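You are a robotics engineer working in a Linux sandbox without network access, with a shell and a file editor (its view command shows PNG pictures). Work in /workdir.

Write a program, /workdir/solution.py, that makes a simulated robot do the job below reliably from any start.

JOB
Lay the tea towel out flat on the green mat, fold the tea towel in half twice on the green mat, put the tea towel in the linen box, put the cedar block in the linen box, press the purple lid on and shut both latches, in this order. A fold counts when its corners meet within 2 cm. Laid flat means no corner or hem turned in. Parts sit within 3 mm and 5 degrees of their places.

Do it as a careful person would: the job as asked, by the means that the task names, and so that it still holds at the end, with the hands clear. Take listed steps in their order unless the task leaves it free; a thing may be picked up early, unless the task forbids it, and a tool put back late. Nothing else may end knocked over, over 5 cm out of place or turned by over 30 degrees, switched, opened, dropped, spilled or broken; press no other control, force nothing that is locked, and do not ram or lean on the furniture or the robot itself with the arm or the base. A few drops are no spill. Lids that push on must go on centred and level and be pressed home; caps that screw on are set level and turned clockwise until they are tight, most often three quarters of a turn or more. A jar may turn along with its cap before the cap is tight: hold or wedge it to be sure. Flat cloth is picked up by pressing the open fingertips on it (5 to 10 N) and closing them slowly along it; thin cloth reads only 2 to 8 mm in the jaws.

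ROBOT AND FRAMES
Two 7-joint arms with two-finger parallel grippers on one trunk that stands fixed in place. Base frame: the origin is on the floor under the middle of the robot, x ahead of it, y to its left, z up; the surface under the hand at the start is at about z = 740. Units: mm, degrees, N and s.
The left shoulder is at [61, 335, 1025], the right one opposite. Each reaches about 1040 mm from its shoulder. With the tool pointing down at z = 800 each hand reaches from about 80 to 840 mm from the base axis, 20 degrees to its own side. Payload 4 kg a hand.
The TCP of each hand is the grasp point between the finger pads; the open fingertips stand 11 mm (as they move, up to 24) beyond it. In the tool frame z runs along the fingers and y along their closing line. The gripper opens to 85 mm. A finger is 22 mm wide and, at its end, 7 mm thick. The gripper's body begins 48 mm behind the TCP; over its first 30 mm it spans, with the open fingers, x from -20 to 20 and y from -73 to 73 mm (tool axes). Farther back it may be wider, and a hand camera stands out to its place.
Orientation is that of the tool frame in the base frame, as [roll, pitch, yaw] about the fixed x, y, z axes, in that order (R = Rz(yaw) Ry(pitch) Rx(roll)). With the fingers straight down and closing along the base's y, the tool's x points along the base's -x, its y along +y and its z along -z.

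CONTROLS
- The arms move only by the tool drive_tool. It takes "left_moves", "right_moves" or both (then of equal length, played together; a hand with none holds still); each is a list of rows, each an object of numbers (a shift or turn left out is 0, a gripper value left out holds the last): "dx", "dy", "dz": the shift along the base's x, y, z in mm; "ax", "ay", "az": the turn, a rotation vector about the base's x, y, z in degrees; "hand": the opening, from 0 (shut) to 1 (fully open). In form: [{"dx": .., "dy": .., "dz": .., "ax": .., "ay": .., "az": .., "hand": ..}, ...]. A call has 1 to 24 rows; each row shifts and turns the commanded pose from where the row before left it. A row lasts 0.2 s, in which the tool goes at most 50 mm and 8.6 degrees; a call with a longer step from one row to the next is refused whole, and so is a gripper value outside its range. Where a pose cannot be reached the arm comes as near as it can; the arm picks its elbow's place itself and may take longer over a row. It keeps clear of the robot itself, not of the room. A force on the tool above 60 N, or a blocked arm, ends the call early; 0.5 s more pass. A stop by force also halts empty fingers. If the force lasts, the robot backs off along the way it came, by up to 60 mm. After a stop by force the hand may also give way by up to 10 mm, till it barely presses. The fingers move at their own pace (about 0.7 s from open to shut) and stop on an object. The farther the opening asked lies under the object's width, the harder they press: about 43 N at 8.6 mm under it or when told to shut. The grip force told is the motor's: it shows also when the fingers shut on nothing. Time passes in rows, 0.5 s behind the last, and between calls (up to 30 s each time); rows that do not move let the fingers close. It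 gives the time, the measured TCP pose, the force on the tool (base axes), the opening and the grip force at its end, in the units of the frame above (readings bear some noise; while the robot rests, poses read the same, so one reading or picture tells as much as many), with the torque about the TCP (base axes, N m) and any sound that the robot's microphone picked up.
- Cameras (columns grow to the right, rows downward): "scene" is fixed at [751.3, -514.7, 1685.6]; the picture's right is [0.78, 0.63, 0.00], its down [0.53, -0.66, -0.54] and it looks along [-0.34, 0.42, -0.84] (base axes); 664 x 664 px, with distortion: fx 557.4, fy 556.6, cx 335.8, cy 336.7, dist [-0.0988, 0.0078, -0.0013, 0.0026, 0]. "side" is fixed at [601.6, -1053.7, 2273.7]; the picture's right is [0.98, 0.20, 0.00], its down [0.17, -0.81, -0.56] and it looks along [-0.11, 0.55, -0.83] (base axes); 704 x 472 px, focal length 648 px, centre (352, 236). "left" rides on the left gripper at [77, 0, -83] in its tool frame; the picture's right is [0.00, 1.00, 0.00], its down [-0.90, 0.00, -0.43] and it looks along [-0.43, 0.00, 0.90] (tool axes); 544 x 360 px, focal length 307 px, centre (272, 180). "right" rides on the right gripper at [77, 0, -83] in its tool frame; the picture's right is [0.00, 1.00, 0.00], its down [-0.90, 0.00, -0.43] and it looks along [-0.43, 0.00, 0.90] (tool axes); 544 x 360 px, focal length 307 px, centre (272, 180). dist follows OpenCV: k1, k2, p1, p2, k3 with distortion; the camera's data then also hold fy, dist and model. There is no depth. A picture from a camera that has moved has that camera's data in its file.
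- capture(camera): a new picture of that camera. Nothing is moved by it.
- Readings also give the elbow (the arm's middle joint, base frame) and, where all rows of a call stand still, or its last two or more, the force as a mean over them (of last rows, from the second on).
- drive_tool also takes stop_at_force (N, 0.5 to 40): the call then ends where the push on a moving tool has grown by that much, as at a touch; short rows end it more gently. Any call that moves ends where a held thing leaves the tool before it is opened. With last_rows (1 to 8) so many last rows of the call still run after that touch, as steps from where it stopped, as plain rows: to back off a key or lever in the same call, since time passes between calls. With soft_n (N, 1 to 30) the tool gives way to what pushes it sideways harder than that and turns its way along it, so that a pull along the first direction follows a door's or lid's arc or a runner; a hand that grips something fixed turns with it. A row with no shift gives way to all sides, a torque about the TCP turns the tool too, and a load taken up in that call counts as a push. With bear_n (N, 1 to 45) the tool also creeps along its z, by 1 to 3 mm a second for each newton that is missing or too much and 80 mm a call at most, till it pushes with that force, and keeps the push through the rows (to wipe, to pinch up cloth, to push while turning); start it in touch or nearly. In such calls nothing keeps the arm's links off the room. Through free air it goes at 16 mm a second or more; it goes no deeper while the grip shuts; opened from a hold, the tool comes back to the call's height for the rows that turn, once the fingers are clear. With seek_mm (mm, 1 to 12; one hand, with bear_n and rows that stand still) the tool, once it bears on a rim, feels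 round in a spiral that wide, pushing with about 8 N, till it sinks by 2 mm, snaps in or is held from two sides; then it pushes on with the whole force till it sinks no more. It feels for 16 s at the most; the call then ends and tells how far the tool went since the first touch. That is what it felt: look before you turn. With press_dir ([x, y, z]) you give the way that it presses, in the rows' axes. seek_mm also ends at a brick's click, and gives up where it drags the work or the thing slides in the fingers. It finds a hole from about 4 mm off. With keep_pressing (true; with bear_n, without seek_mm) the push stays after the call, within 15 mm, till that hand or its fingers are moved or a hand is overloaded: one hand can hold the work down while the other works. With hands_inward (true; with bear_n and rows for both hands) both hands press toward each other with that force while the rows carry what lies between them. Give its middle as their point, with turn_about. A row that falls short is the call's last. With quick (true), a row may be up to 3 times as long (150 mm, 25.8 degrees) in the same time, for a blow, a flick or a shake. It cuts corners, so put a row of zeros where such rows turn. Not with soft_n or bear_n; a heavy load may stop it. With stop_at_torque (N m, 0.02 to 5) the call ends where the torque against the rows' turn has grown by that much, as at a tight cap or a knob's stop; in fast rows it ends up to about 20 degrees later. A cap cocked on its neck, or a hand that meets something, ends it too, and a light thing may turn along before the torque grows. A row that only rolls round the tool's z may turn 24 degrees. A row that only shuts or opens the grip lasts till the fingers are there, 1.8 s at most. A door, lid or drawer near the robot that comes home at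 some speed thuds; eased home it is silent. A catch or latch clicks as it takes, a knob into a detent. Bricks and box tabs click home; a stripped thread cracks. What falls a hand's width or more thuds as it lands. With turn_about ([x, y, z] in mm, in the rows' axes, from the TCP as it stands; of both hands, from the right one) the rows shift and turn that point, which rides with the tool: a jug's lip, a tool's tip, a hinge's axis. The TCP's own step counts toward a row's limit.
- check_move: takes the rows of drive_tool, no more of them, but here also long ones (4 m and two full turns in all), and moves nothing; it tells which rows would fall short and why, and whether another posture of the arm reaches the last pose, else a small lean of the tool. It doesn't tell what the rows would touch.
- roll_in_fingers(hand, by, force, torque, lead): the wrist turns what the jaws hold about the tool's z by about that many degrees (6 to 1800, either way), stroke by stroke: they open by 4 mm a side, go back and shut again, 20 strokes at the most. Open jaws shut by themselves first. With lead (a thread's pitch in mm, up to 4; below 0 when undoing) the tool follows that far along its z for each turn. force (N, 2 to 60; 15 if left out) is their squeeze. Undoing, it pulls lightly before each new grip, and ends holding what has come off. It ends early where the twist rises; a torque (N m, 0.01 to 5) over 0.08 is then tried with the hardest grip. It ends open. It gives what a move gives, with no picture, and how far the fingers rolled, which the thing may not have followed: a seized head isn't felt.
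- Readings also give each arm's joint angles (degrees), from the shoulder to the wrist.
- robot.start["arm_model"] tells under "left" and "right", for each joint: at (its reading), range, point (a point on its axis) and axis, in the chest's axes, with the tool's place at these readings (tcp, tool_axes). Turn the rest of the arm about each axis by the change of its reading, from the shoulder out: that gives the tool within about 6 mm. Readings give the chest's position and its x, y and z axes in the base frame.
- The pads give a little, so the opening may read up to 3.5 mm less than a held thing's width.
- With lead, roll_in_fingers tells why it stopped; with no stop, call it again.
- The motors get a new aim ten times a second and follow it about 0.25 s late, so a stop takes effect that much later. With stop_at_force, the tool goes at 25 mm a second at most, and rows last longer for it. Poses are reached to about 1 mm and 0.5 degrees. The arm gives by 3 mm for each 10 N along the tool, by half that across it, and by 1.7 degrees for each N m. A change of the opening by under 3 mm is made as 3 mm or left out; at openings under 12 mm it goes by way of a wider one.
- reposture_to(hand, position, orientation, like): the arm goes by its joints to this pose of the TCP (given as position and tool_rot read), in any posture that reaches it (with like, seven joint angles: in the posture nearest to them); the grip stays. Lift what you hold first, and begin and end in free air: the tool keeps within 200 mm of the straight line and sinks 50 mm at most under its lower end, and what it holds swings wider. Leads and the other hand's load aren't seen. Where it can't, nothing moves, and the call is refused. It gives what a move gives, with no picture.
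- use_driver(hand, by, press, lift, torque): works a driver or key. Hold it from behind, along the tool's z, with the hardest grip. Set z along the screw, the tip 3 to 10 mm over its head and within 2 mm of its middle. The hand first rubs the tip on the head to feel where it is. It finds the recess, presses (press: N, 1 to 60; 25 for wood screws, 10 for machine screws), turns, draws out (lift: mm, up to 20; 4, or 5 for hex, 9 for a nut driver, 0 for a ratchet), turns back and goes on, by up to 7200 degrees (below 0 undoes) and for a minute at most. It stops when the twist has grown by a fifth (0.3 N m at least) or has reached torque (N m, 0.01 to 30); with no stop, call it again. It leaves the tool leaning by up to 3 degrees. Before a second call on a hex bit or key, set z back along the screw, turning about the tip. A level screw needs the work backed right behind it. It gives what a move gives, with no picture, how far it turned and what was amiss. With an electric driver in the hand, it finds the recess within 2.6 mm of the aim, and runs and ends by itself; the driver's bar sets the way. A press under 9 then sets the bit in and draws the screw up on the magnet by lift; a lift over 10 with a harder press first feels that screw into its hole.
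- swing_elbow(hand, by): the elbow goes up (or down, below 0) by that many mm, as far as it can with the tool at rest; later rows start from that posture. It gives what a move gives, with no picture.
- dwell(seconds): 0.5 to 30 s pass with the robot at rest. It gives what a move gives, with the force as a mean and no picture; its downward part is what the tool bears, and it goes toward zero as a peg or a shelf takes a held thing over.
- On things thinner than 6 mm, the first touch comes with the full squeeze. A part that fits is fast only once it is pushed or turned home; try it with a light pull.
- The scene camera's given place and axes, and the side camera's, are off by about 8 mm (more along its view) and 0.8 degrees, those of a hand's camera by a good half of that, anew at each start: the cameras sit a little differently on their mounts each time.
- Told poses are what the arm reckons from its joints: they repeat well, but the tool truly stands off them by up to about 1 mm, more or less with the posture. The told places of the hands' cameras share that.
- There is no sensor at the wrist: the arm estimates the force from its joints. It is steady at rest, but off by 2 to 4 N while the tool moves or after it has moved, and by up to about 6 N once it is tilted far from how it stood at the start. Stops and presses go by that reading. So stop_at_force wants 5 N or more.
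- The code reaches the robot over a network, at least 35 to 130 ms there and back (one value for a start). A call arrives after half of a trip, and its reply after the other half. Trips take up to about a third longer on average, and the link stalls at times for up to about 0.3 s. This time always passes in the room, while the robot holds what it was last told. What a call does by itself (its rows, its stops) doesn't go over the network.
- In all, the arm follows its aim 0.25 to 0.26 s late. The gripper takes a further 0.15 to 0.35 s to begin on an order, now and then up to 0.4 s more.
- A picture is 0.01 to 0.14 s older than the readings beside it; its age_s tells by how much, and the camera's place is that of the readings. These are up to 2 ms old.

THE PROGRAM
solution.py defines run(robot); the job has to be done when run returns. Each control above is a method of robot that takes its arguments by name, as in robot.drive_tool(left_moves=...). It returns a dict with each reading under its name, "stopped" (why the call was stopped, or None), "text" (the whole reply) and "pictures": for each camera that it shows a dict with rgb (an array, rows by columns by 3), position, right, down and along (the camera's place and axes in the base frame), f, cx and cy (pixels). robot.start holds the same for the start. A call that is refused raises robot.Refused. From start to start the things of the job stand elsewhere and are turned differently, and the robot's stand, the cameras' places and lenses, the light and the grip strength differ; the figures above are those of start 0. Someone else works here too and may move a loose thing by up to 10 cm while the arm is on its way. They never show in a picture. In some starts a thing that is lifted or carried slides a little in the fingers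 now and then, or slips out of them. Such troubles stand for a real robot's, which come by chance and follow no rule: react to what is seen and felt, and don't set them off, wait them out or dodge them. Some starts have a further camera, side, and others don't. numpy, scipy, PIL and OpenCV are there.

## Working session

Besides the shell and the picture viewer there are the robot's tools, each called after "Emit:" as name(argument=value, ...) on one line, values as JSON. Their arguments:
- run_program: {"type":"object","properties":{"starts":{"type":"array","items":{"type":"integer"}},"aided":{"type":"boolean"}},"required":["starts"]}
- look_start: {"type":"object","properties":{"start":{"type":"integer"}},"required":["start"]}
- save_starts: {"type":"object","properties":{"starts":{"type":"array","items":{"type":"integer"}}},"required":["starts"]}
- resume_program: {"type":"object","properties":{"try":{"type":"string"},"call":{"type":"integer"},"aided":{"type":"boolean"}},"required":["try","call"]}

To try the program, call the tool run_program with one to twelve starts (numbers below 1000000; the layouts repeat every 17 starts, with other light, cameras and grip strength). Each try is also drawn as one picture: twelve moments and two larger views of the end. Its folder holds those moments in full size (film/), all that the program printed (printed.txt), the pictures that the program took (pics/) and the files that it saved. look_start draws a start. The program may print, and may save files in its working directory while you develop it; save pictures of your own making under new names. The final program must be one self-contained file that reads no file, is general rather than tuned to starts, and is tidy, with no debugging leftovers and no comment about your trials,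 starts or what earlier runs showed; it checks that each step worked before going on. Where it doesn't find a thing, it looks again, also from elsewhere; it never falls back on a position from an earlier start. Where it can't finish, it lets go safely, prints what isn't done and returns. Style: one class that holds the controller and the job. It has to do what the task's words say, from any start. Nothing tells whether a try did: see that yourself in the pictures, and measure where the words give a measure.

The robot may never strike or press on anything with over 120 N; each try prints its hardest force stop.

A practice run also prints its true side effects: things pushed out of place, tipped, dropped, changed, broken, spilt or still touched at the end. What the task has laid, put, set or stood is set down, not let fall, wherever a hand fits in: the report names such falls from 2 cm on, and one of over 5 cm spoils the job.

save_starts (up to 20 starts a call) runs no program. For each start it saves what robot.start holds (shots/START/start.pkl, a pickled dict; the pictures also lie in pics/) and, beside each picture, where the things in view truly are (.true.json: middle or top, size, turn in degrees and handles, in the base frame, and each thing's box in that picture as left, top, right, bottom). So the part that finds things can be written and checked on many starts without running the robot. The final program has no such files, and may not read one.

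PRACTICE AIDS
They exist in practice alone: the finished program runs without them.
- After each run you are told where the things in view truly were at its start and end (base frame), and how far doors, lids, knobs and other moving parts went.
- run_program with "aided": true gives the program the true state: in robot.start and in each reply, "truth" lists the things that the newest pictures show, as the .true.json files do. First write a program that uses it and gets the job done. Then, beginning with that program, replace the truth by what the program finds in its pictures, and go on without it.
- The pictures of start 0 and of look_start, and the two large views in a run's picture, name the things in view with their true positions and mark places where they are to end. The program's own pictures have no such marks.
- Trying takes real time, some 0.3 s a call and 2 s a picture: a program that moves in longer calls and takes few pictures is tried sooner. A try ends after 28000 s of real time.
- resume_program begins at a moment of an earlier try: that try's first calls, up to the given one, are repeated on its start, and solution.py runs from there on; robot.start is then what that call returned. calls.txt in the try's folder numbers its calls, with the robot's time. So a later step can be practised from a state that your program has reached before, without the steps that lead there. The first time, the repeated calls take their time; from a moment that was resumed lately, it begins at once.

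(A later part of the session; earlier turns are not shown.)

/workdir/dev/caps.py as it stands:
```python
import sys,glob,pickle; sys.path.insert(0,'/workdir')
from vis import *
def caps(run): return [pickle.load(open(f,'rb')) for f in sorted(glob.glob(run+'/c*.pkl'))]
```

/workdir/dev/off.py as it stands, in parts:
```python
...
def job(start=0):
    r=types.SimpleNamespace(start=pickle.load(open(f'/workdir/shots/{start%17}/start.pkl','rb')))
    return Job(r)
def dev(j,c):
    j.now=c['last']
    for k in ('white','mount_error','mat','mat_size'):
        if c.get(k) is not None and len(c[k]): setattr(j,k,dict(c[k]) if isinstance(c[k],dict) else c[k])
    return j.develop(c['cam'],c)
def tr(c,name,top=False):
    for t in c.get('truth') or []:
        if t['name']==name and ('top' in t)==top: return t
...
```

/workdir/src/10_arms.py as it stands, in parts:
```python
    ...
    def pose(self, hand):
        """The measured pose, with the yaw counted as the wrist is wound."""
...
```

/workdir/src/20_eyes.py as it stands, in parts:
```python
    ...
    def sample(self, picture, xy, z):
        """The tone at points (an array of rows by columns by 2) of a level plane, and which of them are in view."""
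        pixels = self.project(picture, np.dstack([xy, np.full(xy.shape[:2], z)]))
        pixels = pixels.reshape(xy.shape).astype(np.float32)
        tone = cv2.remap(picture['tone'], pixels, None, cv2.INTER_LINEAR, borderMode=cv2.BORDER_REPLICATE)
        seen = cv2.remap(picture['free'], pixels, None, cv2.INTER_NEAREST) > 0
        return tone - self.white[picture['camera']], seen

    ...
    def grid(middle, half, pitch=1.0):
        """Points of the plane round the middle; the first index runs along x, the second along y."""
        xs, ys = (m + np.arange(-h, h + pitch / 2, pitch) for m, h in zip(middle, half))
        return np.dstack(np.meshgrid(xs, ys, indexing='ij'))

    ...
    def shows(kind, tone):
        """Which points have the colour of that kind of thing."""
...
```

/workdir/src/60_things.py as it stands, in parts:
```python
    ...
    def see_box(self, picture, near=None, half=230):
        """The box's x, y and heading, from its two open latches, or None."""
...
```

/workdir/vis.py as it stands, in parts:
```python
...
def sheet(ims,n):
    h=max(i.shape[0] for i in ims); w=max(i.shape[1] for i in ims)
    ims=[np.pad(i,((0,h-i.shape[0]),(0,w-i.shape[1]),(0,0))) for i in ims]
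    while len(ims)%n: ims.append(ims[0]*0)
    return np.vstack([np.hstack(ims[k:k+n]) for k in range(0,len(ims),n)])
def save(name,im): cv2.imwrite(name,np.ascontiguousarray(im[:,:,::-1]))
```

```bash
cd /workdir; for r in runs/035*; do echo == $r; grep -v " cap \|gripped\|handle\|unwind" $r/log.txt | sed 's/ [0-9]*r\]/]/;s/, /,/g' | cut -c1-150; done
```

```text
== runs/035_start17
[24s] unwound [-37.9,22.8,-7.4,92.4,-19.3,79.3,126.8]
[38s] unwound [33.5,19.2,33.7,107.4,-24.1,32.6,22.7]
[47s] block L [658,214,794,204,16,7] z=794.0 F=[-0.5,1.5,1.0] w=30.0 g=24 
[71s] lid [389.5,336.0,752.3,0.0,-0.3,0.6]
[86s] in hand [62.5,1.0] 0.0 -0.0
[86s] x lid [380.0,-10.0,774.0] 180.0 0 box [425.0,-368.0,775.0] -180.0 latches 118.1 118.1
[90s] lid down L [381,-10,777,180,0,0] z=776.8 F=[0.1,1.8,1.0] w=26.7 g=24 in row 13 (left hand): the force
[98s] lid [380.8,-13.1,753.6,0.4,0.3,1.3]
[124s] in hand [64.0,-0.5] -0.5 2.1
[124s] x lid [427.0,-367.0,829.0] -180.0 0 box [425.0,-368.0,775.0] -180.0 latches 118.1 118.1
[126s] lid down R [425,-368,844,-178,0,0] z=844.1 F=[0.1,1.5,2.5] w=26.7 g=24 in row 6 (right hand): the force
[136s] lid [424.4,-366.4,821.6,3.0,0.0,0.3]
[144s] press R [425,-366,850,-177,0,0] z=849.6 F=[-5.9,0.4,31.3] w=0.0 g=14 
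[145s] SHORT right [424.8,-366.5,929.6,-177.3,0.2,-0.2] err [-0.4,0.4,-13.2,0.0,-0.0,0.1] [-10,17,-5,112,2,50,6]
[157s] in hand [64.0,1.4] 0.0 -1.4
[157s] x lid [381.0,-10.0,774.0] -180.0 0 box [426.0,-368.0,775.0] 180.0 latches 118.2 118.2
[161s] lid down R [381,-10,777,-182,0,0] z=777.2 F=[-0.9,0.1,0.7] w=26.7 g=24 in row 13 (right hand): the forc
[172s] lid [381.4,-12.8,753.6,-1.6,0.2,0.9]
[197s] in hand [64.0,-0.4] -0.5 2.5
[197s] x lid [427.0,-368.0,829.0] 180.0 0 box [426.0,-368.0,775.0] 180.0 latches 118.2 118.2
[200s] lid down R [426,-369,844,-177,0,0] z=844.1 F=[-1.4,0.8,1.3] w=26.7 g=24 in row 6 (right hand): the force
[209s] lid [426.9,-367.3,822.2,3.1,0.2,0.3]
[218s] press R [427,-368,850,-177,0,0] z=849.8 F=[-6.9,2.4,31.9] w=0.0 g=14 
[218s] SHORT right [427.2,-367.7,929.8,-177.0,0.1,-0.4] err [0.1,-0.3,-12.1,0.1,-0.0,0.1] [-8,17,-2,112,1,50,7]
[230s] in hand [63.5,1.8] 0.0 -1.6
[230s] x lid [382.0,-10.0,774.0] -180.0 0 box [426.0,-368.0,775.0] 180.0 latches 118.4 118.4
[234s] lid down R [380,-10,777,-182,0,0] z=777.0 F=[-0.6,0.6,1.4] w=26.7 g=23 in row 12 (right hand): the forc
[246s] lid [378.8,-12.6,754.9,-1.7,0.5,1.8]
[273s] in hand [64.0,-0.5] 0.0 2.0
[273s] x lid [429.0,-368.0,829.0] 180.0 0 box [426.0,-368.0,775.0] 180.0 latches 118.4 118.4
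[276s] lid down R [426,-368,844,-177,0,0] z=844.0 F=[0.4,1.9,2.5] w=26.7 g=24 in row 6 (right hand): the force
[286s] lid [427.9,-366.2,822.2,2.7,-0.0,0.0]
[294s] press R [428,-366,850,-177,0,0] z=849.8 F=[-6.0,0.8,27.8] w=0.0 g=14 
[295s] SHORT right [428.3,-366.4,929.8,-177.2,-0.1,-0.3] err [-0.7,0.8,-13.1,-0.0,0.2,0.0] [-5,17,0,112,0,50,7]
[306s] in hand [62.5,1.8] 0.0 -2.1
[306s] x lid [381.0,-10.0,774.0] -180.0 0 box [426.0,-368.0,775.0] 180.0 latches 118.5 118.5
[311s] lid down R [380,-10,777,-182,0,0] z=777.2 F=[0.2,0.0,0.4] w=26.7 g=24 in row 13 (right hand): the forc
[320s] lid [379.1,-13.0,752.4,-2.5,-0.3,0.6]
[346s] in hand [64.0,-0.5] -0.5 2.1
[346s] x lid [427.0,-368.0,828.0] 180.0 1 box [426.0,-368.0,775.0] 180.0 latches 118.5 118.6
[349s] lid down R [426,-367,844,-178,0,0] z=843.8 F=[-0.1,1.5,0.9] w=26.7 g=22 in row 7 (right hand): the force
[359s] lid [427.4,-366.4,821.9,2.2,0.3,0.3]
[367s] press R [428,-367,850,-178,0,0] z=849.9 F=[-6.4,1.2,31.9] w=0.0 g=14 
[368s] SHORT right [428.2,-366.7,929.9,-177.8,0.2,0.1] err [-0.7,-0.2,-13.0,0.0,0.0,0.0] [-1,17,5,112,-2,50,10]
[379s] in hand [63.5,1.6] 0.5 -2.1
[379s] x lid [380.0,-9.0,774.0] -180.0 0 box [427.0,-368.0,775.0] 180.0 latches 118.7 118.7
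[384s] lid down R [381,-10,777,-182,0,0] z=777.1 F=[0.5,0.8,1.5] w=26.7 g=24 in row 13 (right hand): the forc
[394s] lid [381.4,-12.9,754.1,-2.1,0.0,1.2]
[420s] in hand [63.5,0.0] 0.0 1.8
[420s] x lid [429.0,-369.0,828.0] 179.0 0 box [427.0,-368.0,775.0] 180.0 latches 118.7 118.7
[424s] lid down R [427,-368,844,-178,0,0] z=843.9 F=[0.6,1.7,1.3] w=26.7 g=23 in row 7 (right hand): the force
[434s] lid [427.5,-366.8,822.1,2.3,0.2,0.3]
[442s] press R [430,-366,850,-178,0,0] z=849.9 F=[-5.7,-0.1,33.2] w=0.0 g=14 
[443s] SHORT right [430.0,-365.5,929.9,-177.9,0.2,0.1] err [-0.9,-0.6,-14.2,-0.0,-0.1,-0.0] [0,17,8,112,-3,50,11]
[454s] in hand [64.0,1.5] -0.5 -2.0
[454s] x lid [382.0,-11.0,774.0] 180.0 0 box [427.0,-368.0,775.0] 180.0 latches 118.9 118.9
[458s] lid down R [380,-11,777,-182,0,0] z=776.9 F=[-0.4,0.5,1.0] w=26.7 g=24 in row 12 (right hand): the forc
[470s] lid [380.3,-13.3,754.3,-2.3,0.2,1.3]
[495s] in hand [63.0,-1.0] 0.0 2.4
[495s] x lid [427.0,-367.0,828.0] -180.0 0 box [427.0,-368.0,775.0] 180.0 latches 118.9 118.9
[498s] lid down R [428,-367,844,-177,0,0] z=844.0 F=[0.4,1.3,1.0] w=26.7 g=24 in row 6 (right hand): the force
[500s] Traceback (most recent call last):
  File "solution.py",line 1079,in run
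    lid = s.put_lid_on(); s.tl()
  File "solution.py",line 980,in put_lid_on
    raise Unfinished('the lid is not on the box')
<run_path>.Unfinished: the lid is not on the box

== runs/035_start22
[30s] block L [745,447,792,108,5,-17] z=792.1 F=[2.4,0.1,-1.6] w=30.0 g=21 
[58s] lid [490.9,385.8,750.5,0.0,0.5,0.5]
[72s] in hand [62.0,-0.7] 0.5 0.6
[72s] x lid [481.0,40.0,775.0] -179.0 0 box [525.0,-318.0,775.0] 180.0 latches 118.1 118.1
[76s] lid down L [481,40,776,180,0,0] z=776.4 F=[1.5,-1.9,0.1] w=27.0 g=21 in row 13 (left hand): the force
[86s] lid [481.6,37.7,753.4,0.4,0.5,0.6]
[107s] NOTE stopped in row 2 (right hand): the held thing left the tool; the commanded pose is now the measured one
[132s] lid [481.7,37.8,753.7,0.4,1.0,0.5]
[156s] in hand [62.5,-1.6] -0.5 1.8
[156s] x lid [526.0,-318.0,829.0] -180.0 0 box [525.0,-318.0,775.0] 180.0 latches 118.1 118.1
[159s] lid down R [526,-318,843,-178,0,0] z=843.3 F=[-1.8,0.4,3.0] w=27.0 g=21 in row 7 (right hand): the force
[168s] lid [524.3,-318.6,819.4,2.4,0.6,0.2]
[175s] press R [524,-318,849,-177,0,0] z=849.1 F=[-7.7,-0.6,31.9] w=0.0 g=11 
[176s] SHORT right [524.0,-318.4,929.1,-177.4,0.2,-0.2] err [-0.5,-0.1,-14.2,0.0,-0.0,0.5] [-36,46,-67,93,44,71,-37]
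[187s] in hand [63.5,0.3] 0.0 -1.5
[187s] x lid [482.0,40.0,775.0] -180.0 0 box [526.0,-318.0,775.0] 180.0 latches 118.2 118.2
[191s] lid down R [481,39,776,-182,0,0] z=776.3 F=[-1.8,-0.8,2.1] w=27.0 g=20 in row 12 (right hand): the forc
[202s] lid [481.8,37.8,754.5,-1.5,0.8,0.8]
[228s] in hand [62.5,-1.4] -0.5 1.9
[228s] x lid [525.0,-319.0,829.0] -180.0 0 box [526.0,-318.0,775.0] 180.0 latches 118.2 118.2
[230s] lid down R [526,-318,843,-178,0,0] z=843.4 F=[-1.4,2.5,0.7] w=27.0 g=21 in row 6 (right hand): the force
[239s] lid [525.9,-317.5,819.0,2.3,0.5,0.3]
[246s] press R [526,-317,849,-178,0,0] z=849.0 F=[-6.8,-2.5,32.7] w=0.0 g=11 
[247s] SHORT right [526.2,-316.9,929.0,-177.5,0.4,-0.1] err [-1.2,0.6,-14.8,0.0,-0.2,0.3] [-36,47,-69,93,46,72,-39]
[258s] in hand [63.4,0.0] 0.6 -1.1
[258s] x lid [482.0,40.0,774.0] -179.0 1 box [526.0,-318.0,775.0] 180.0 latches 118.4 118.4
[262s] lid down R [481,39,776,-181,0,0] z=776.5 F=[-1.1,1.0,2.6] w=27.0 g=21 in row 13 (right hand): the forc
[273s] lid [481.6,37.4,754.4,-0.9,0.7,0.9]
[299s] NOTE stopped in row 19 (right hand): the held thing left the tool; the commanded pose is now the measured one
[308s] lid [527.5,-317.9,812.2,-0.5,-1.6,0.6]
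[316s] press R [528,-318,843,-180,0,0] z=842.8 F=[-7.4,-2.4,32.0] w=0.0 g=11 
[317s] SHORT right [528.4,-318.0,922.8,-180.0,-0.2,-0.1] err [-1.1,0.5,-15.0,-0.6,0.5,0.2] [-36,48,-69,93,47,72,-42]
[328s] in hand [64.6,-0.2] 0.4 -0.8
[328s] x lid [483.0,40.0,774.0] -180.0 3 box [527.0,-317.0,775.0] 180.0 latches 118.5 118.5
[332s] lid down R [482,40,777,-180,0,0] z=776.9 F=[-1.0,0.2,2.7] w=27.0 g=20 in row 12 (right hand): the forc
[343s] lid [482.7,38.3,754.0,0.4,0.7,0.7]
[369s] NOTE stopped in row 19 (right hand): the held thing left the tool; the commanded pose is now the measured one
[378s] lid [522.2,-279.5,818.1,-0.2,2.4,-3.7]
[388s] NOTE stopped in row 5 (right hand): the held thing left the tool; the commanded pose is now the measured one
[410s] lid [516.8,-220.6,817.0,-0.6,2.1,-5.4]
[423s] in hand [63.5,-1.3] 0.0 0.2
[423s] x lid [481.0,41.0,775.0] -180.0 0 box [527.0,-317.0,775.0] 180.0 latches 118.7 118.7
[428s] lid down R [481,40,776,-180,0,0] z=776.4 F=[0.2,0.2,1.3] w=27.0 g=21 in row 14 (right hand): the forc
[438s] lid [481.7,39.3,753.7,0.4,0.8,0.4]
[463s] in hand [62.0,-1.4] 0.0 1.9
[463s] x lid [527.0,-317.0,829.0] 180.0 0 box [527.0,-317.0,775.0] 180.0 latches 118.7 118.7
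[466s] lid down R [528,-318,843,-178,0,0] z=843.3 F=[-0.4,1.4,5.2] w=27.0 g=20 in row 6 (right hand): the force
[468s] Traceback (most recent call last):
  File "solution.py",line 1079,in run
    lid = s.put_lid_on(); s.tl()
  File "solution.py",line 980,in put_lid_on
    raise Unfinished('the lid is not on the box')
<run_path>.Unfinished: the lid is not on the box

== runs/035_start25
[9s] unwound [-29.5,9.5,-15.0,103.5,2.6,67.4,13.7]
[37s] unwound [-32.7,29.1,-5.1,81.7,-19.9,82.2,122.8]
[52s] block L [834,231,792,205,19,9] z=791.6 F=[-2.7,-0.8,-0.3] w=49.9 g=34 
[79s] lid [439.6,335.8,751.9,0.1,0.2,0.7]
[94s] in hand [62.0,0.6] 0.5 0.9
[94s] x lid [430.0,-11.0,774.0] -180.0 0 box [475.0,-368.0,775.0] -180.0 latches 118.1 118.1
[98s] lid down L [430,-11,777,180,0,0] z=776.7 F=[-0.2,-1.0,0.2] w=26.7 g=34 in row 13 (left hand): the force
[107s] lid [429.9,-13.7,753.0,0.4,0.3,1.3]
[133s] in hand [64.0,-0.3] -0.1 1.8
[133s] x lid [477.0,-369.0,829.0] 180.0 0 box [475.0,-368.0,775.0] -180.0 latches 118.1 118.1
[135s] lid down R [476,-368,844,-178,0,0] z=844.0 F=[-0.1,-2.1,0.5] w=26.7 g=31 in row 6 (right hand): the force
[144s] lid [477.3,-367.2,821.8,2.3,0.1,0.1]
[151s] press R [478,-367,850,-177,0,0] z=849.7 F=[-4.9,-0.1,32.0] w=0.0 g=24 
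[152s] SHORT right [478.2,-366.8,929.7,-177.4,0.3,-0.3] err [-1.3,-0.1,-14.5,0.0,-0.1,-0.0] [-5,23,0,103,0,53,7]
[164s] in hand [63.0,1.0] 0.5 -1.4
[164s] x lid [430.0,-11.0,773.0] -179.0 0 box [476.0,-368.0,775.0] 180.0 latches 118.2 118.2
[168s] lid down R [430,-11,777,-182,0,0] z=776.9 F=[1.0,-2.3,1.5] w=26.7 g=33 in row 13 (right hand): the forc
[179s] lid [430.0,-13.4,753.2,-1.6,0.5,1.5]
[206s] in hand [63.0,-0.4] 0.0 1.5
[206s] x lid [477.0,-369.0,829.0] -180.0 0 box [476.0,-368.0,775.0] 180.0 latches 118.2 118.2
[209s] lid down R [477,-368,844,-178,0,0] z=843.9 F=[0.2,-1.8,0.7] w=26.7 g=34 in row 7 (right hand): the force
[217s] lid [477.4,-367.8,821.7,1.9,0.5,0.0]
[225s] press R [479,-367,850,-178,0,0] z=849.6 F=[-7.4,-1.6,33.7] w=0.0 g=24 
[226s] SHORT right [478.7,-366.9,929.6,-177.8,0.2,-0.3] err [-1.7,-0.3,-15.5,0.0,-0.3,0.1] [2,23,10,103,-5,53,12]
[237s] in hand [63.5,1.2] 0.5 -0.8
[237s] x lid [432.0,-11.0,774.0] -180.0 0 box [476.0,-368.0,775.0] 180.0 latches 118.4 118.4
[241s] lid down R [430,-10,777,-180,0,0] z=777.1 F=[-0.1,-1.0,0.7] w=26.7 g=34 in row 13 (right hand): the forc
[250s] lid [430.0,-13.4,753.3,-0.2,0.5,1.9]
[276s] in hand [64.0,-0.3] -0.5 1.2
[276s] x lid [479.0,-369.0,828.0] 180.0 1 box [476.0,-368.0,775.0] 180.0 latches 118.4 118.4
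[279s] lid down R [477,-369,844,-179,0,0] z=844.0 F=[0.5,-0.2,1.2] w=26.7 g=34 in row 6 (right hand): the force
[288s] lid [478.3,-368.2,821.6,1.3,0.3,0.2]
[296s] press R [479,-368,850,-179,0,0] z=849.7 F=[-5.2,-1.5,31.9] w=0.0 g=24 
[297s] SHORT right [479.1,-368.2,929.7,-178.5,0.2,-0.1] err [-0.6,0.4,-14.3,0.0,0.0,0.0] [10,23,21,103,-10,54,17]
[308s] in hand [63.5,1.1] 0.0 -1.4
[308s] x lid [431.0,-11.0,774.0] -179.0 0 box [477.0,-368.0,775.0] 180.0 latches 118.5 118.5
[312s] lid down R [430,-11,777,-182,0,0] z=777.0 F=[0.8,-0.8,0.9] w=26.7 g=34 in row 13 (right hand): the forc
[324s] lid [430.2,-13.8,753.2,-1.2,0.6,1.5]
[351s] in hand [64.0,-0.3] 0.0 1.6
[351s] x lid [479.0,-367.0,829.0] 180.0 0 box [477.0,-368.0,775.0] 180.0 latches 118.5 118.5
[354s] lid down R [478,-369,844,-178,0,0] z=844.0 F=[1.3,-2.3,0.9] w=26.7 g=34 in row 6 (right hand): the force
[363s] lid [479.3,-369.1,821.9,2.0,0.2,0.3]
[371s] press R [480,-370,850,-178,0,0] z=849.5 F=[-5.8,-0.9,31.0] w=0.0 g=24 
[372s] SHORT right [480.2,-369.7,929.5,-178.2,0.2,0.3] err [-1.3,-0.3,-13.8,-0.0,-0.1,-0.5] [19,25,34,103,-17,55,24]
[384s] in hand [64.0,0.8] 0.5 -1.2
[384s] x lid [433.0,-11.0,774.0] -180.0 0 box [478.0,-368.0,775.0] 180.0 latches 118.7 118.7
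[388s] lid down R [430,-10,777,-181,0,0] z=776.9 F=[1.5,-0.1,1.0] w=26.7 g=34 in row 13 (right hand): the forc
[399s] lid [430.5,-13.2,752.9,-1.2,0.4,1.3]
[425s] in hand [63.5,-0.5] 0.5 1.5
[425s] x lid [479.0,-369.0,828.0] -180.0 0 box [478.0,-368.0,775.0] 180.0 latches 118.7 118.7
[428s] lid down R [478,-368,844,-178,0,0] z=843.8 F=[0.3,-0.9,1.7] w=26.7 g=33 in row 7 (right hand): the force
[436s] lid [479.5,-368.3,821.9,1.9,0.3,0.0]
[444s] press R [480,-369,850,-178,0,0] z=849.6 F=[-4.3,-0.4,31.2] w=0.0 g=24 
[445s] SHORT right [480.0,-368.9,929.6,-178.0,0.1,0.3] err [-0.7,0.2,-13.2,-0.0,-0.2,-0.1] [28,29,50,103,-26,59,33]
[456s] in hand [64.0,0.4] 0.0 -0.1
[456s] x lid [431.0,-10.0,773.0] -180.0 1 box [478.0,-367.0,775.0] 180.0 latches 118.9 118.9
[460s] lid down R [430,-10,777,-180,0,0] z=777.4 F=[0.6,-0.4,3.0] w=26.7 g=34 in row 13 (right hand): the forc
[472s] lid [430.5,-13.2,753.5,0.2,0.7,1.8]
[497s] in hand [63.0,-0.4] 0.0 0.2
[497s] x lid [479.0,-368.0,828.0] 180.0 0 box [478.0,-367.0,775.0] 180.0 latches 118.9 118.9
[501s] SOUND heard snap
[501s] lid down R [478,-368,831,-180,0,0] z=831.2 F=[1.7,-0.3,1.0] w=26.7 g=34 in row 13 (right hand): the forc
[504s] Traceback (most recent call last):
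  File "solution.py",line 1079,in run
    lid = s.put_lid_on(); s.tl()
  File "solution.py",line 980,in put_lid_on
    raise Unfinished('the lid is not on the box')
<run_path>.Unfinished: the lid is not on the box

== runs/035_start31
[27s] unwound [-26.3,34.0,5.0,73.3,-24.9,87.0,125.2]
[39s] block L [672,321,793,176,27,-2] z=793.3 F=[0.5,-0.7,0.1] w=30.0 g=29 
[62s] lid [490.1,337.8,749.6,0.3,0.3,0.8]
[75s] in hand [64.0,0.7] 0.5 1.0
[75s] x lid [483.0,-10.0,774.0] -179.0 1 box [525.0,-368.0,775.0] -180.0 latches 118.1 118.1
[79s] lid down L [481,-10,777,182,0,0] z=776.9 F=[-0.8,1.0,0.8] w=26.7 g=28 in row 13 (left hand): the force
[87s] lid [482.3,-11.5,752.8,2.1,0.3,1.4]
[111s] in hand [64.5,-0.6] -0.5 1.5
[111s] x lid [529.0,-368.0,828.0] 180.0 0 box [525.0,-368.0,775.0] -180.0 latches 118.1 118.1
[114s] lid down R [529,-368,845,-178,0,0] z=844.9 F=[0.0,-0.6,-0.4] w=26.7 g=29 in row 6 (right hand): the force
[123s] lid [531.2,-367.8,822.0,2.0,1.5,0.2]
[130s] press R [532,-368,851,-178,0,0] z=850.7 F=[-8.4,-1.3,33.0] w=0.0 g=19 
[131s] SHORT right [532.3,-367.9,930.7,-177.6,0.5,0.2] err [-0.8,-0.7,-17.4,-0.0,-0.3,-0.1] [7,29,18,93,-10,58,16]
[143s] in hand [63.5,1.2] 0.5 -1.7
[143s] x lid [481.0,-11.0,773.0] 180.0 0 box [526.0,-368.0,775.0] 180.0 latches 118.2 118.2
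[146s] lid down R [482,-9,778,-181,0,0] z=778.0 F=[-1.0,-1.2,2.1] w=26.7 g=29 in row 12 (right hand): the forc
[158s] lid [480.8,-10.8,753.1,-1.2,0.8,1.7]
[184s] in hand [64.0,0.1] -0.9 1.4
[184s] x lid [528.0,-369.0,827.0] 180.0 0 box [526.0,-368.0,775.0] 180.0 latches 118.2 118.2
[186s] lid down R [530,-368,845,-178,0,0] z=845.2 F=[-0.8,-0.7,-0.8] w=27.3 g=29 in row 6 (right hand): the force
[197s] lid [531.2,-367.9,822.9,1.6,1.5,-0.2]
[205s] press R [532,-368,851,-178,0,0] z=850.7 F=[-7.9,0.8,33.6] w=0.0 g=20 
[206s] SHORT right [531.8,-367.8,930.7,-178.3,0.5,0.0] err [-0.6,-0.2,-16.4,-0.1,-0.2,-0.1] [18,31,34,94,-20,60,24]
[217s] in hand [64.0,1.3] 0.5 -1.9
[217s] x lid [481.0,-11.0,773.0] -180.0 1 box [527.0,-368.0,775.0] 180.0 latches 118.4 118.4
[221s] lid down R [482,-10,778,-182,0,0] z=778.3 F=[1.2,0.0,-0.3] w=26.7 g=30 in row 12 (right hand): the forc
[233s] lid [480.9,-12.3,753.6,-1.1,0.8,2.1]
[259s] in hand [65.0,-0.1] 0.0 1.6
[259s] x lid [531.0,-368.0,826.0] -180.0 2 box [527.0,-368.0,775.0] 180.0 latches 118.4 118.4
[261s] lid down R [531,-368,847,-178,0,0] z=846.6 F=[0.4,-1.5,1.3] w=26.7 g=29 in row 5 (right hand): the force
[270s] lid [534.4,-368.2,821.6,2.4,1.5,0.3]
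[277s] press R [536,-369,851,-178,0,0] z=850.8 F=[-6.5,0.3,31.3] w=0.0 g=19 
[278s] SHORT right [535.6,-368.7,930.8,-177.7,0.2,0.2] err [-1.4,0.4,-15.5,-0.0,-0.4,-0.2] [26,36,50,93,-30,65,33]
[290s] in hand [63.5,1.0] 0.0 -1.5
[290s] x lid [481.0,-11.0,773.0] -180.0 0 box [528.0,-368.0,775.0] 180.0 latches 118.6 118.6
[294s] lid down R [482,-10,778,-181,0,0] z=778.0 F=[1.4,-1.1,-2.7] w=26.7 g=28 in row 13 (right hand): the forc
[304s] lid [480.8,-12.5,753.0,-1.4,0.5,1.3]
[328s] in hand [65.0,-0.5] -0.5 0.3
[328s] x lid [531.0,-368.0,827.0] -180.0 0 box [528.0,-368.0,775.0] 180.0 latches 118.6 118.6
[332s] lid down R [532,-368,840,-179,-1,0] z=839.6 F=[-0.4,-1.5,1.9] w=26.7 g=28 in row 8 (right hand): the force
[340s] lid [534.6,-368.5,815.9,0.6,-1.4,0.4]
[348s] press R [536,-368,845,-179,0,0] z=845.2 F=[-5.1,1.6,31.5] w=0.0 g=19 
[348s] SHORT right [536.1,-368.0,925.2,-179.2,-0.3,0.3] err [-0.9,0.4,-15.7,0.1,0.2,0.0] [29,39,57,93,-36,67,37]
[360s] in hand [64.5,-0.6] 0.0 0.1
[360s] x lid [481.0,-10.0,772.0] -180.0 3 box [528.0,-369.0,775.0] -180.0 latches 118.8 118.8
[364s] lid down R [481,-10,779,-180,1,0] z=778.8 F=[0.7,-1.8,0.3] w=26.7 g=29 in row 12 (right hand): the forc
[375s] lid [481.2,-12.9,753.0,0.8,0.3,1.8]
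[401s] in hand [63.5,-0.5] -0.5 0.3
[401s] x lid [531.0,-369.0,827.0] -180.0 0 box [528.0,-369.0,775.0] -180.0 latches 118.8 118.8
[404s] lid down R [531,-368,839,-179,-1,0] z=838.8 F=[-0.5,1.2,-1.4] w=26.7 g=28 in row 8 (right hand): the force
[413s] lid [533.9,-368.3,815.3,0.6,-1.2,0.2]
[420s] press R [534,-367,844,-180,0,0] z=844.4 F=[-4.9,0.0,32.2] w=0.0 g=20 
[421s] SHORT right [534.4,-367.2,924.4,-179.5,-0.3,0.3] err [-1.1,-0.6,-15.4,0.2,0.2,-0.1] [30,40,59,94,-37,67,38]
[432s] in hand [65.0,-0.5] 0.5 -0.3
[432s] x lid [481.0,-12.0,773.0] -179.0 2 box [529.0,-368.0,775.0] -180.0 latches 119.0 118.9
[436s] lid down R [482,-10,778,-180,0,0] z=778.4 F=[0.0,-0.6,-0.2] w=26.7 g=29 in row 12 (right hand): the forc
[447s] lid [482.1,-12.2,752.7,0.8,0.2,2.0]
[473s] in hand [63.5,-0.4] -0.5 0.0
[473s] x lid [532.0,-369.0,827.0] -180.0 2 box [529.0,-368.0,775.0] -180.0 latches 119.0 118.9
[477s] SOUND heard snap
[477s] lid down R [532,-368,833,-179,0,0] z=833.2 F=[0.7,-0.3,-2.9] w=26.7 g=29 in row 11 (right hand): the forc
[479s] Traceback (most recent call last):
  File "solution.py",line 1079,in run
    lid = s.put_lid_on(); s.tl()
  File "solution.py",line 980,in put_lid_on
    raise Unfinished('the lid is not on the box')
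<run_path>.Unfinished: the lid is not on the box

== runs/035_start33
[10s] unwound [-30.7,9.7,-16.8,103.3,3.2,67.6,12.8]
[39s] unwound [-32.5,23.7,-7.2,90.9,-20.6,78.0,122.1]
[52s] block L [787,166,794,185,15,1] z=794.3 F=[0.3,0.6,-1.3] w=30.0 g=35 
[77s] lid [439.6,387.1,751.7,0.3,0.8,0.6]
[90s] NOTE stopped in row 6 (left hand): the held thing left the tool; the commanded pose is now the measured one
[102s] lid [439.4,336.4,752.8,0.8,0.3,-0.5]
[116s] in hand [62.5,0.6] 0.0 -0.4
[116s] x lid [431.0,41.0,774.0] 180.0 1 box [475.0,-318.0,775.0] -180.0 latches 118.1 118.1
[120s] lid down L [431,40,777,180,0,0] z=776.9 F=[-0.4,0.9,0.7] w=26.8 g=35 in row 13 (left hand): the force
[129s] lid [431.6,38.9,753.6,0.2,0.4,1.1]
[153s] NOTE stopped in row 13 (right hand): the held thing left the tool; the commanded pose is now the measured one
[175s] lid [462.7,-141.4,791.2,2.1,1.8,-18.6]
[186s] NOTE stopped in row 7 (right hand): the held thing left the tool; the commanded pose is now the measured one
[209s] lid [451.1,-82.8,752.6,1.8,1.6,-0.3]
[233s] in hand [64.0,-0.6] -0.5 0.5
[233s] x lid [477.0,-318.0,829.0] -179.0 1 box [475.0,-318.0,775.0] -180.0 latches 118.1 118.1
[236s] lid down R [477,-318,838,-180,-1,0] z=837.8 F=[-0.6,0.0,1.3] w=26.8 g=34 in row 9 (right hand): the force
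[246s] lid [478.1,-317.3,814.9,0.2,-2.0,0.1]
[253s] press R [480,-317,844,-180,0,0] z=843.5 F=[-6.8,-0.5,31.7] w=0.0 g=25 
[254s] SHORT right [479.6,-317.1,923.5,-179.8,-0.2,-0.0] err [-1.3,-0.3,-15.0,0.0,0.3,0.0] [0,23,0,104,0,52,-1]
[263s] NOTE stopped in row 7 (right hand): the held thing left the tool; the commanded pose is now the measured one
[286s] lid [469.1,-250.3,820.3,0.4,2.3,-5.0]
[300s] in hand [62.5,-0.5] -0.5 -0.0
[300s] x lid [430.0,39.0,773.0] -180.0 1 box [476.0,-318.0,775.0] -180.0 latches 118.5 118.5
[304s] lid down R [430,42,777,-180,0,0] z=776.8 F=[-1.6,0.5,2.1] w=26.8 g=35 in row 13 (right hand): the forc
[315s] lid [429.3,40.1,754.4,0.3,0.5,0.9]
[342s] in hand [62.0,-0.8] 0.0 1.3
[342s] x lid [476.0,-319.0,829.0] -180.0 0 box [476.0,-318.0,775.0] -180.0 latches 118.5 118.5
[344s] lid down R [478,-318,844,-178,0,0] z=843.8 F=[-0.9,-1.8,-1.4] w=26.8 g=35 in row 6 (right hand): the force
[354s] lid None
[358s] lid [477.0,-317.8,821.3,1.9,0.5,0.1]
[366s] press R [478,-318,849,-178,0,0] z=849.2 F=[-8.6,-1.5,29.3] w=0.0 g=25 
[367s] SHORT right [477.8,-318.2,929.2,-178.3,0.2,0.1] err [-0.3,0.2,-14.2,0.1,0.0,-0.2] [28,25,38,104,-19,55,19]
[379s] in hand [62.0,1.0] 0.5 -1.7
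[379s] x lid [429.0,41.0,773.0] 180.0 1 box [476.0,-319.0,775.0] -180.0 latches 118.7 118.7
[383s] lid down R [431,42,777,-182,0,1] z=776.9 F=[-1.0,-0.1,1.0] w=26.8 g=34 in row 12 (right hand): the forc
[392s] lid [430.2,39.7,754.1,-1.7,0.6,1.0]
[418s] in hand [63.5,-0.6] -0.5 0.8
[418s] x lid [478.0,-319.0,829.0] -180.0 0 box [476.0,-319.0,775.0] -180.0 latches 118.7 118.7
[422s] SOUND heard snap
[422s] lid down R [477,-319,831,-180,0,0] z=831.1 F=[-1.5,-0.5,2.2] w=26.8 g=35 in row 12 (right hand): the forc
[431s] lid [477.7,-318.7,808.8,0.4,0.4,0.3]
[438s] press R [478,-318,837,-179,0,0] z=836.7 F=[-6.8,-1.0,34.1] w=0.0 g=25 
[439s] SHORT right [478.0,-317.8,916.7,-179.5,0.1,0.1] err [-1.3,0.2,-13.9,-0.0,-0.1,-0.0] [38,31,55,105,-30,58,29]
[439s] x lid [478.0,-319.0,807.0] -180.0 0 box [478.0,-319.0,775.0] -180.0 latches 118.8 118.8
[443s] latches 164.0 162.0 [0.0,0.0] [478.5,-319.5,811.0,0.5,0.0,0.0]
[443s] x lid [478.0,-319.0,807.0] -180.0 0 box [478.0,-319.0,775.0] -180.0 latches 118.8 118.8
[462s] latches 164.0 160.0 [0.0,0.0] [453.2,-319.8,811.0,0.3,0.0,0.0]
[462s] x lid [452.0,-319.0,807.0] -180.0 0 box [452.0,-319.0,775.0] -180.0 latches 118.9 68.3
[480s] latches 149.0 162.0 [0.0,0.0] [444.2,-319.8,811.0,0.3,0.0,0.0]
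[480s] x lid [443.0,-319.0,807.0] -180.0 0 box [443.0,-319.0,775.0] -180.0 latches 119.0 8.6
[499s] latches 152.0 165.0 [0.0,0.0] [473.1,-318.1,811.0,1.2,0.0,0.0]
[499s] x lid [473.0,-318.0,807.0] -179.0 0 box [473.0,-318.0,775.0] -179.0 latches 79.0 8.8
[518s] latches 152.0 150.0 [0.5,-18.0] [483.0,-317.5,811.0,1.5,0.0,0.0]
[518s] x lid [482.0,-317.0,807.0] -179.0 0 box [482.0,-317.0,775.0] -179.0 latches 8.7 8.8
```

```bash
cd /workdir
python3 - <<'E'
import sys; sys.path.insert(0,'dev')
from off import *
R=lambda v:None if v is None else np.round(v,1).tolist()
for s in (31,25,17):
    cs=caps(f'runs/035_start{s}'); j=job(s); o=[]
    for i,c in enumerate(cs[:40]):
        B=tr(c,'linen box')
        if c['cam']=='right' and c['tag']=='look_at' and B:
            p=dev(j,c); b=j.see_box(p,B['centre'])
            if b is not None: o.append((i+1,int(j.pose('right')[3]),R(b[:2]-B['centre'][:2])))
    print(s,o,R(j.mount_error['right']))
E
```

```text
31 [(9, -90, [5.0, -0.7]), (12, -89, [5.0, -1.0]), (23, -89, [4.9, -0.8]), (24, -270, [1.6, 1.7]), (29, -89, [5.5, -1.0]), (30, -90, [4.7, 0.5]), (31, -89, [5.4, -0.8]), (39, -90, [5.0, -1.6]), (40, -269, [1.6, 0.9])] [-0.4, 2.3, -1.3, -0.3, 0.1, -0.2]
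25 [(9, -89, [0.0, -0.7]), (12, -90, [0.0, -0.7]), (23, -89, [0.5, -0.5]), (24, -269, [0.5, -0.5]), (29, -89, [-0.0, -1.0]), (30, -90, [1.1, 0.4]), (31, -89, [-0.5, -1.0]), (39, -90, [-0.0, -0.3]), (40, -269, [-0.5, -0.7])] [-1.6, 0.6, -0.5, -0.1, -0.1, -0.1]
17 [(9, -90, [0.0, 0.3]), (12, -89, [0.4, 0.5]), (23, -89, [0.0, 0.5]), (24, -270, [-0.0, 0.3]), (29, -90, [-0.5, 0.2]), (30, -90, [-1.6, 0.8]), (31, -89, [-0.5, 0.0]), (39, -90, [-0.5, -0.3]), (40, -269, [0.0, -0.5])] [1.3, 1.2, 5.9, -0.4, 0.5, 0.3]
```

```bash
cd /workdir && python3 - <<'E'
import sys; sys.path.insert(0,'dev')
from off import *
cs=caps('runs/035_start31'); j=job(31); ims=[]
for i in (8,23):
    c=cs[i]; p=dev(j,c); m=j.shows('purple',p['tone']-j.white['right']); im=np.clip(c['rgb']*1.3,0,255).astype(np.uint8); o=im.copy(); o[m]=(255,255,0); ims+=[im,o]
    t=p['tone']-j.white['right']; print(j.white['right'])
    B=tr(c,'linen box'); xy=j.grid(B['centre'][:2],(195,1),2)[:,1:2]; tone,_=j.sample(p,xy,785); print(np.round(tone[4:16,0,1],2),np.round(tone[-16:-4,0,1],2)); print(np.round(tone[4:16,0,0],2),np.round(tone[-16:-4,0,0],2))
save('v/a.png',sheet(ims,2))
E
```

```text
[0.09223907 0.01774013 5.319559  ]
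[-0.01 -0.01 -0.   -0.01 -0.01 -0.09 -0.27 -0.39 -0.53 -0.56 -0.6  -0.6 ] [-0.52 -0.53 -0.51 -0.51 -0.55 -0.52 -0.52 -0.56 -0.42 -0.34 -0.25 -0.06]
[-0.01 -0.   -0.   -0.   -0.01 -0.08 -0.2  -0.28 -0.35 -0.37 -0.36 -0.36] [-0.33 -0.33 -0.33 -0.32 -0.31 -0.3  -0.31 -0.32 -0.27 -0.23 -0.17 -0.04]
[0.09223907 0.01774013 5.319559  ]
[-0.01 -0.01 -0.   -0.03 -0.2  -0.38 -0.45 -0.57 -0.58 -0.57 -0.6  -0.5 ] [-0.49 -0.5  -0.51 -0.53 -0.51 -0.49 -0.52 -0.42 -0.36 -0.13 -0.02 -0.01]
[-0.   -0.   -0.   -0.03 -0.15 -0.26 -0.31 -0.38 -0.38 -0.36 -0.35 -0.3 ] [-0.31 -0.3  -0.31 -0.31 -0.3  -0.29 -0.32 -0.29 -0.26 -0.11 -0.02  0.  ]
```

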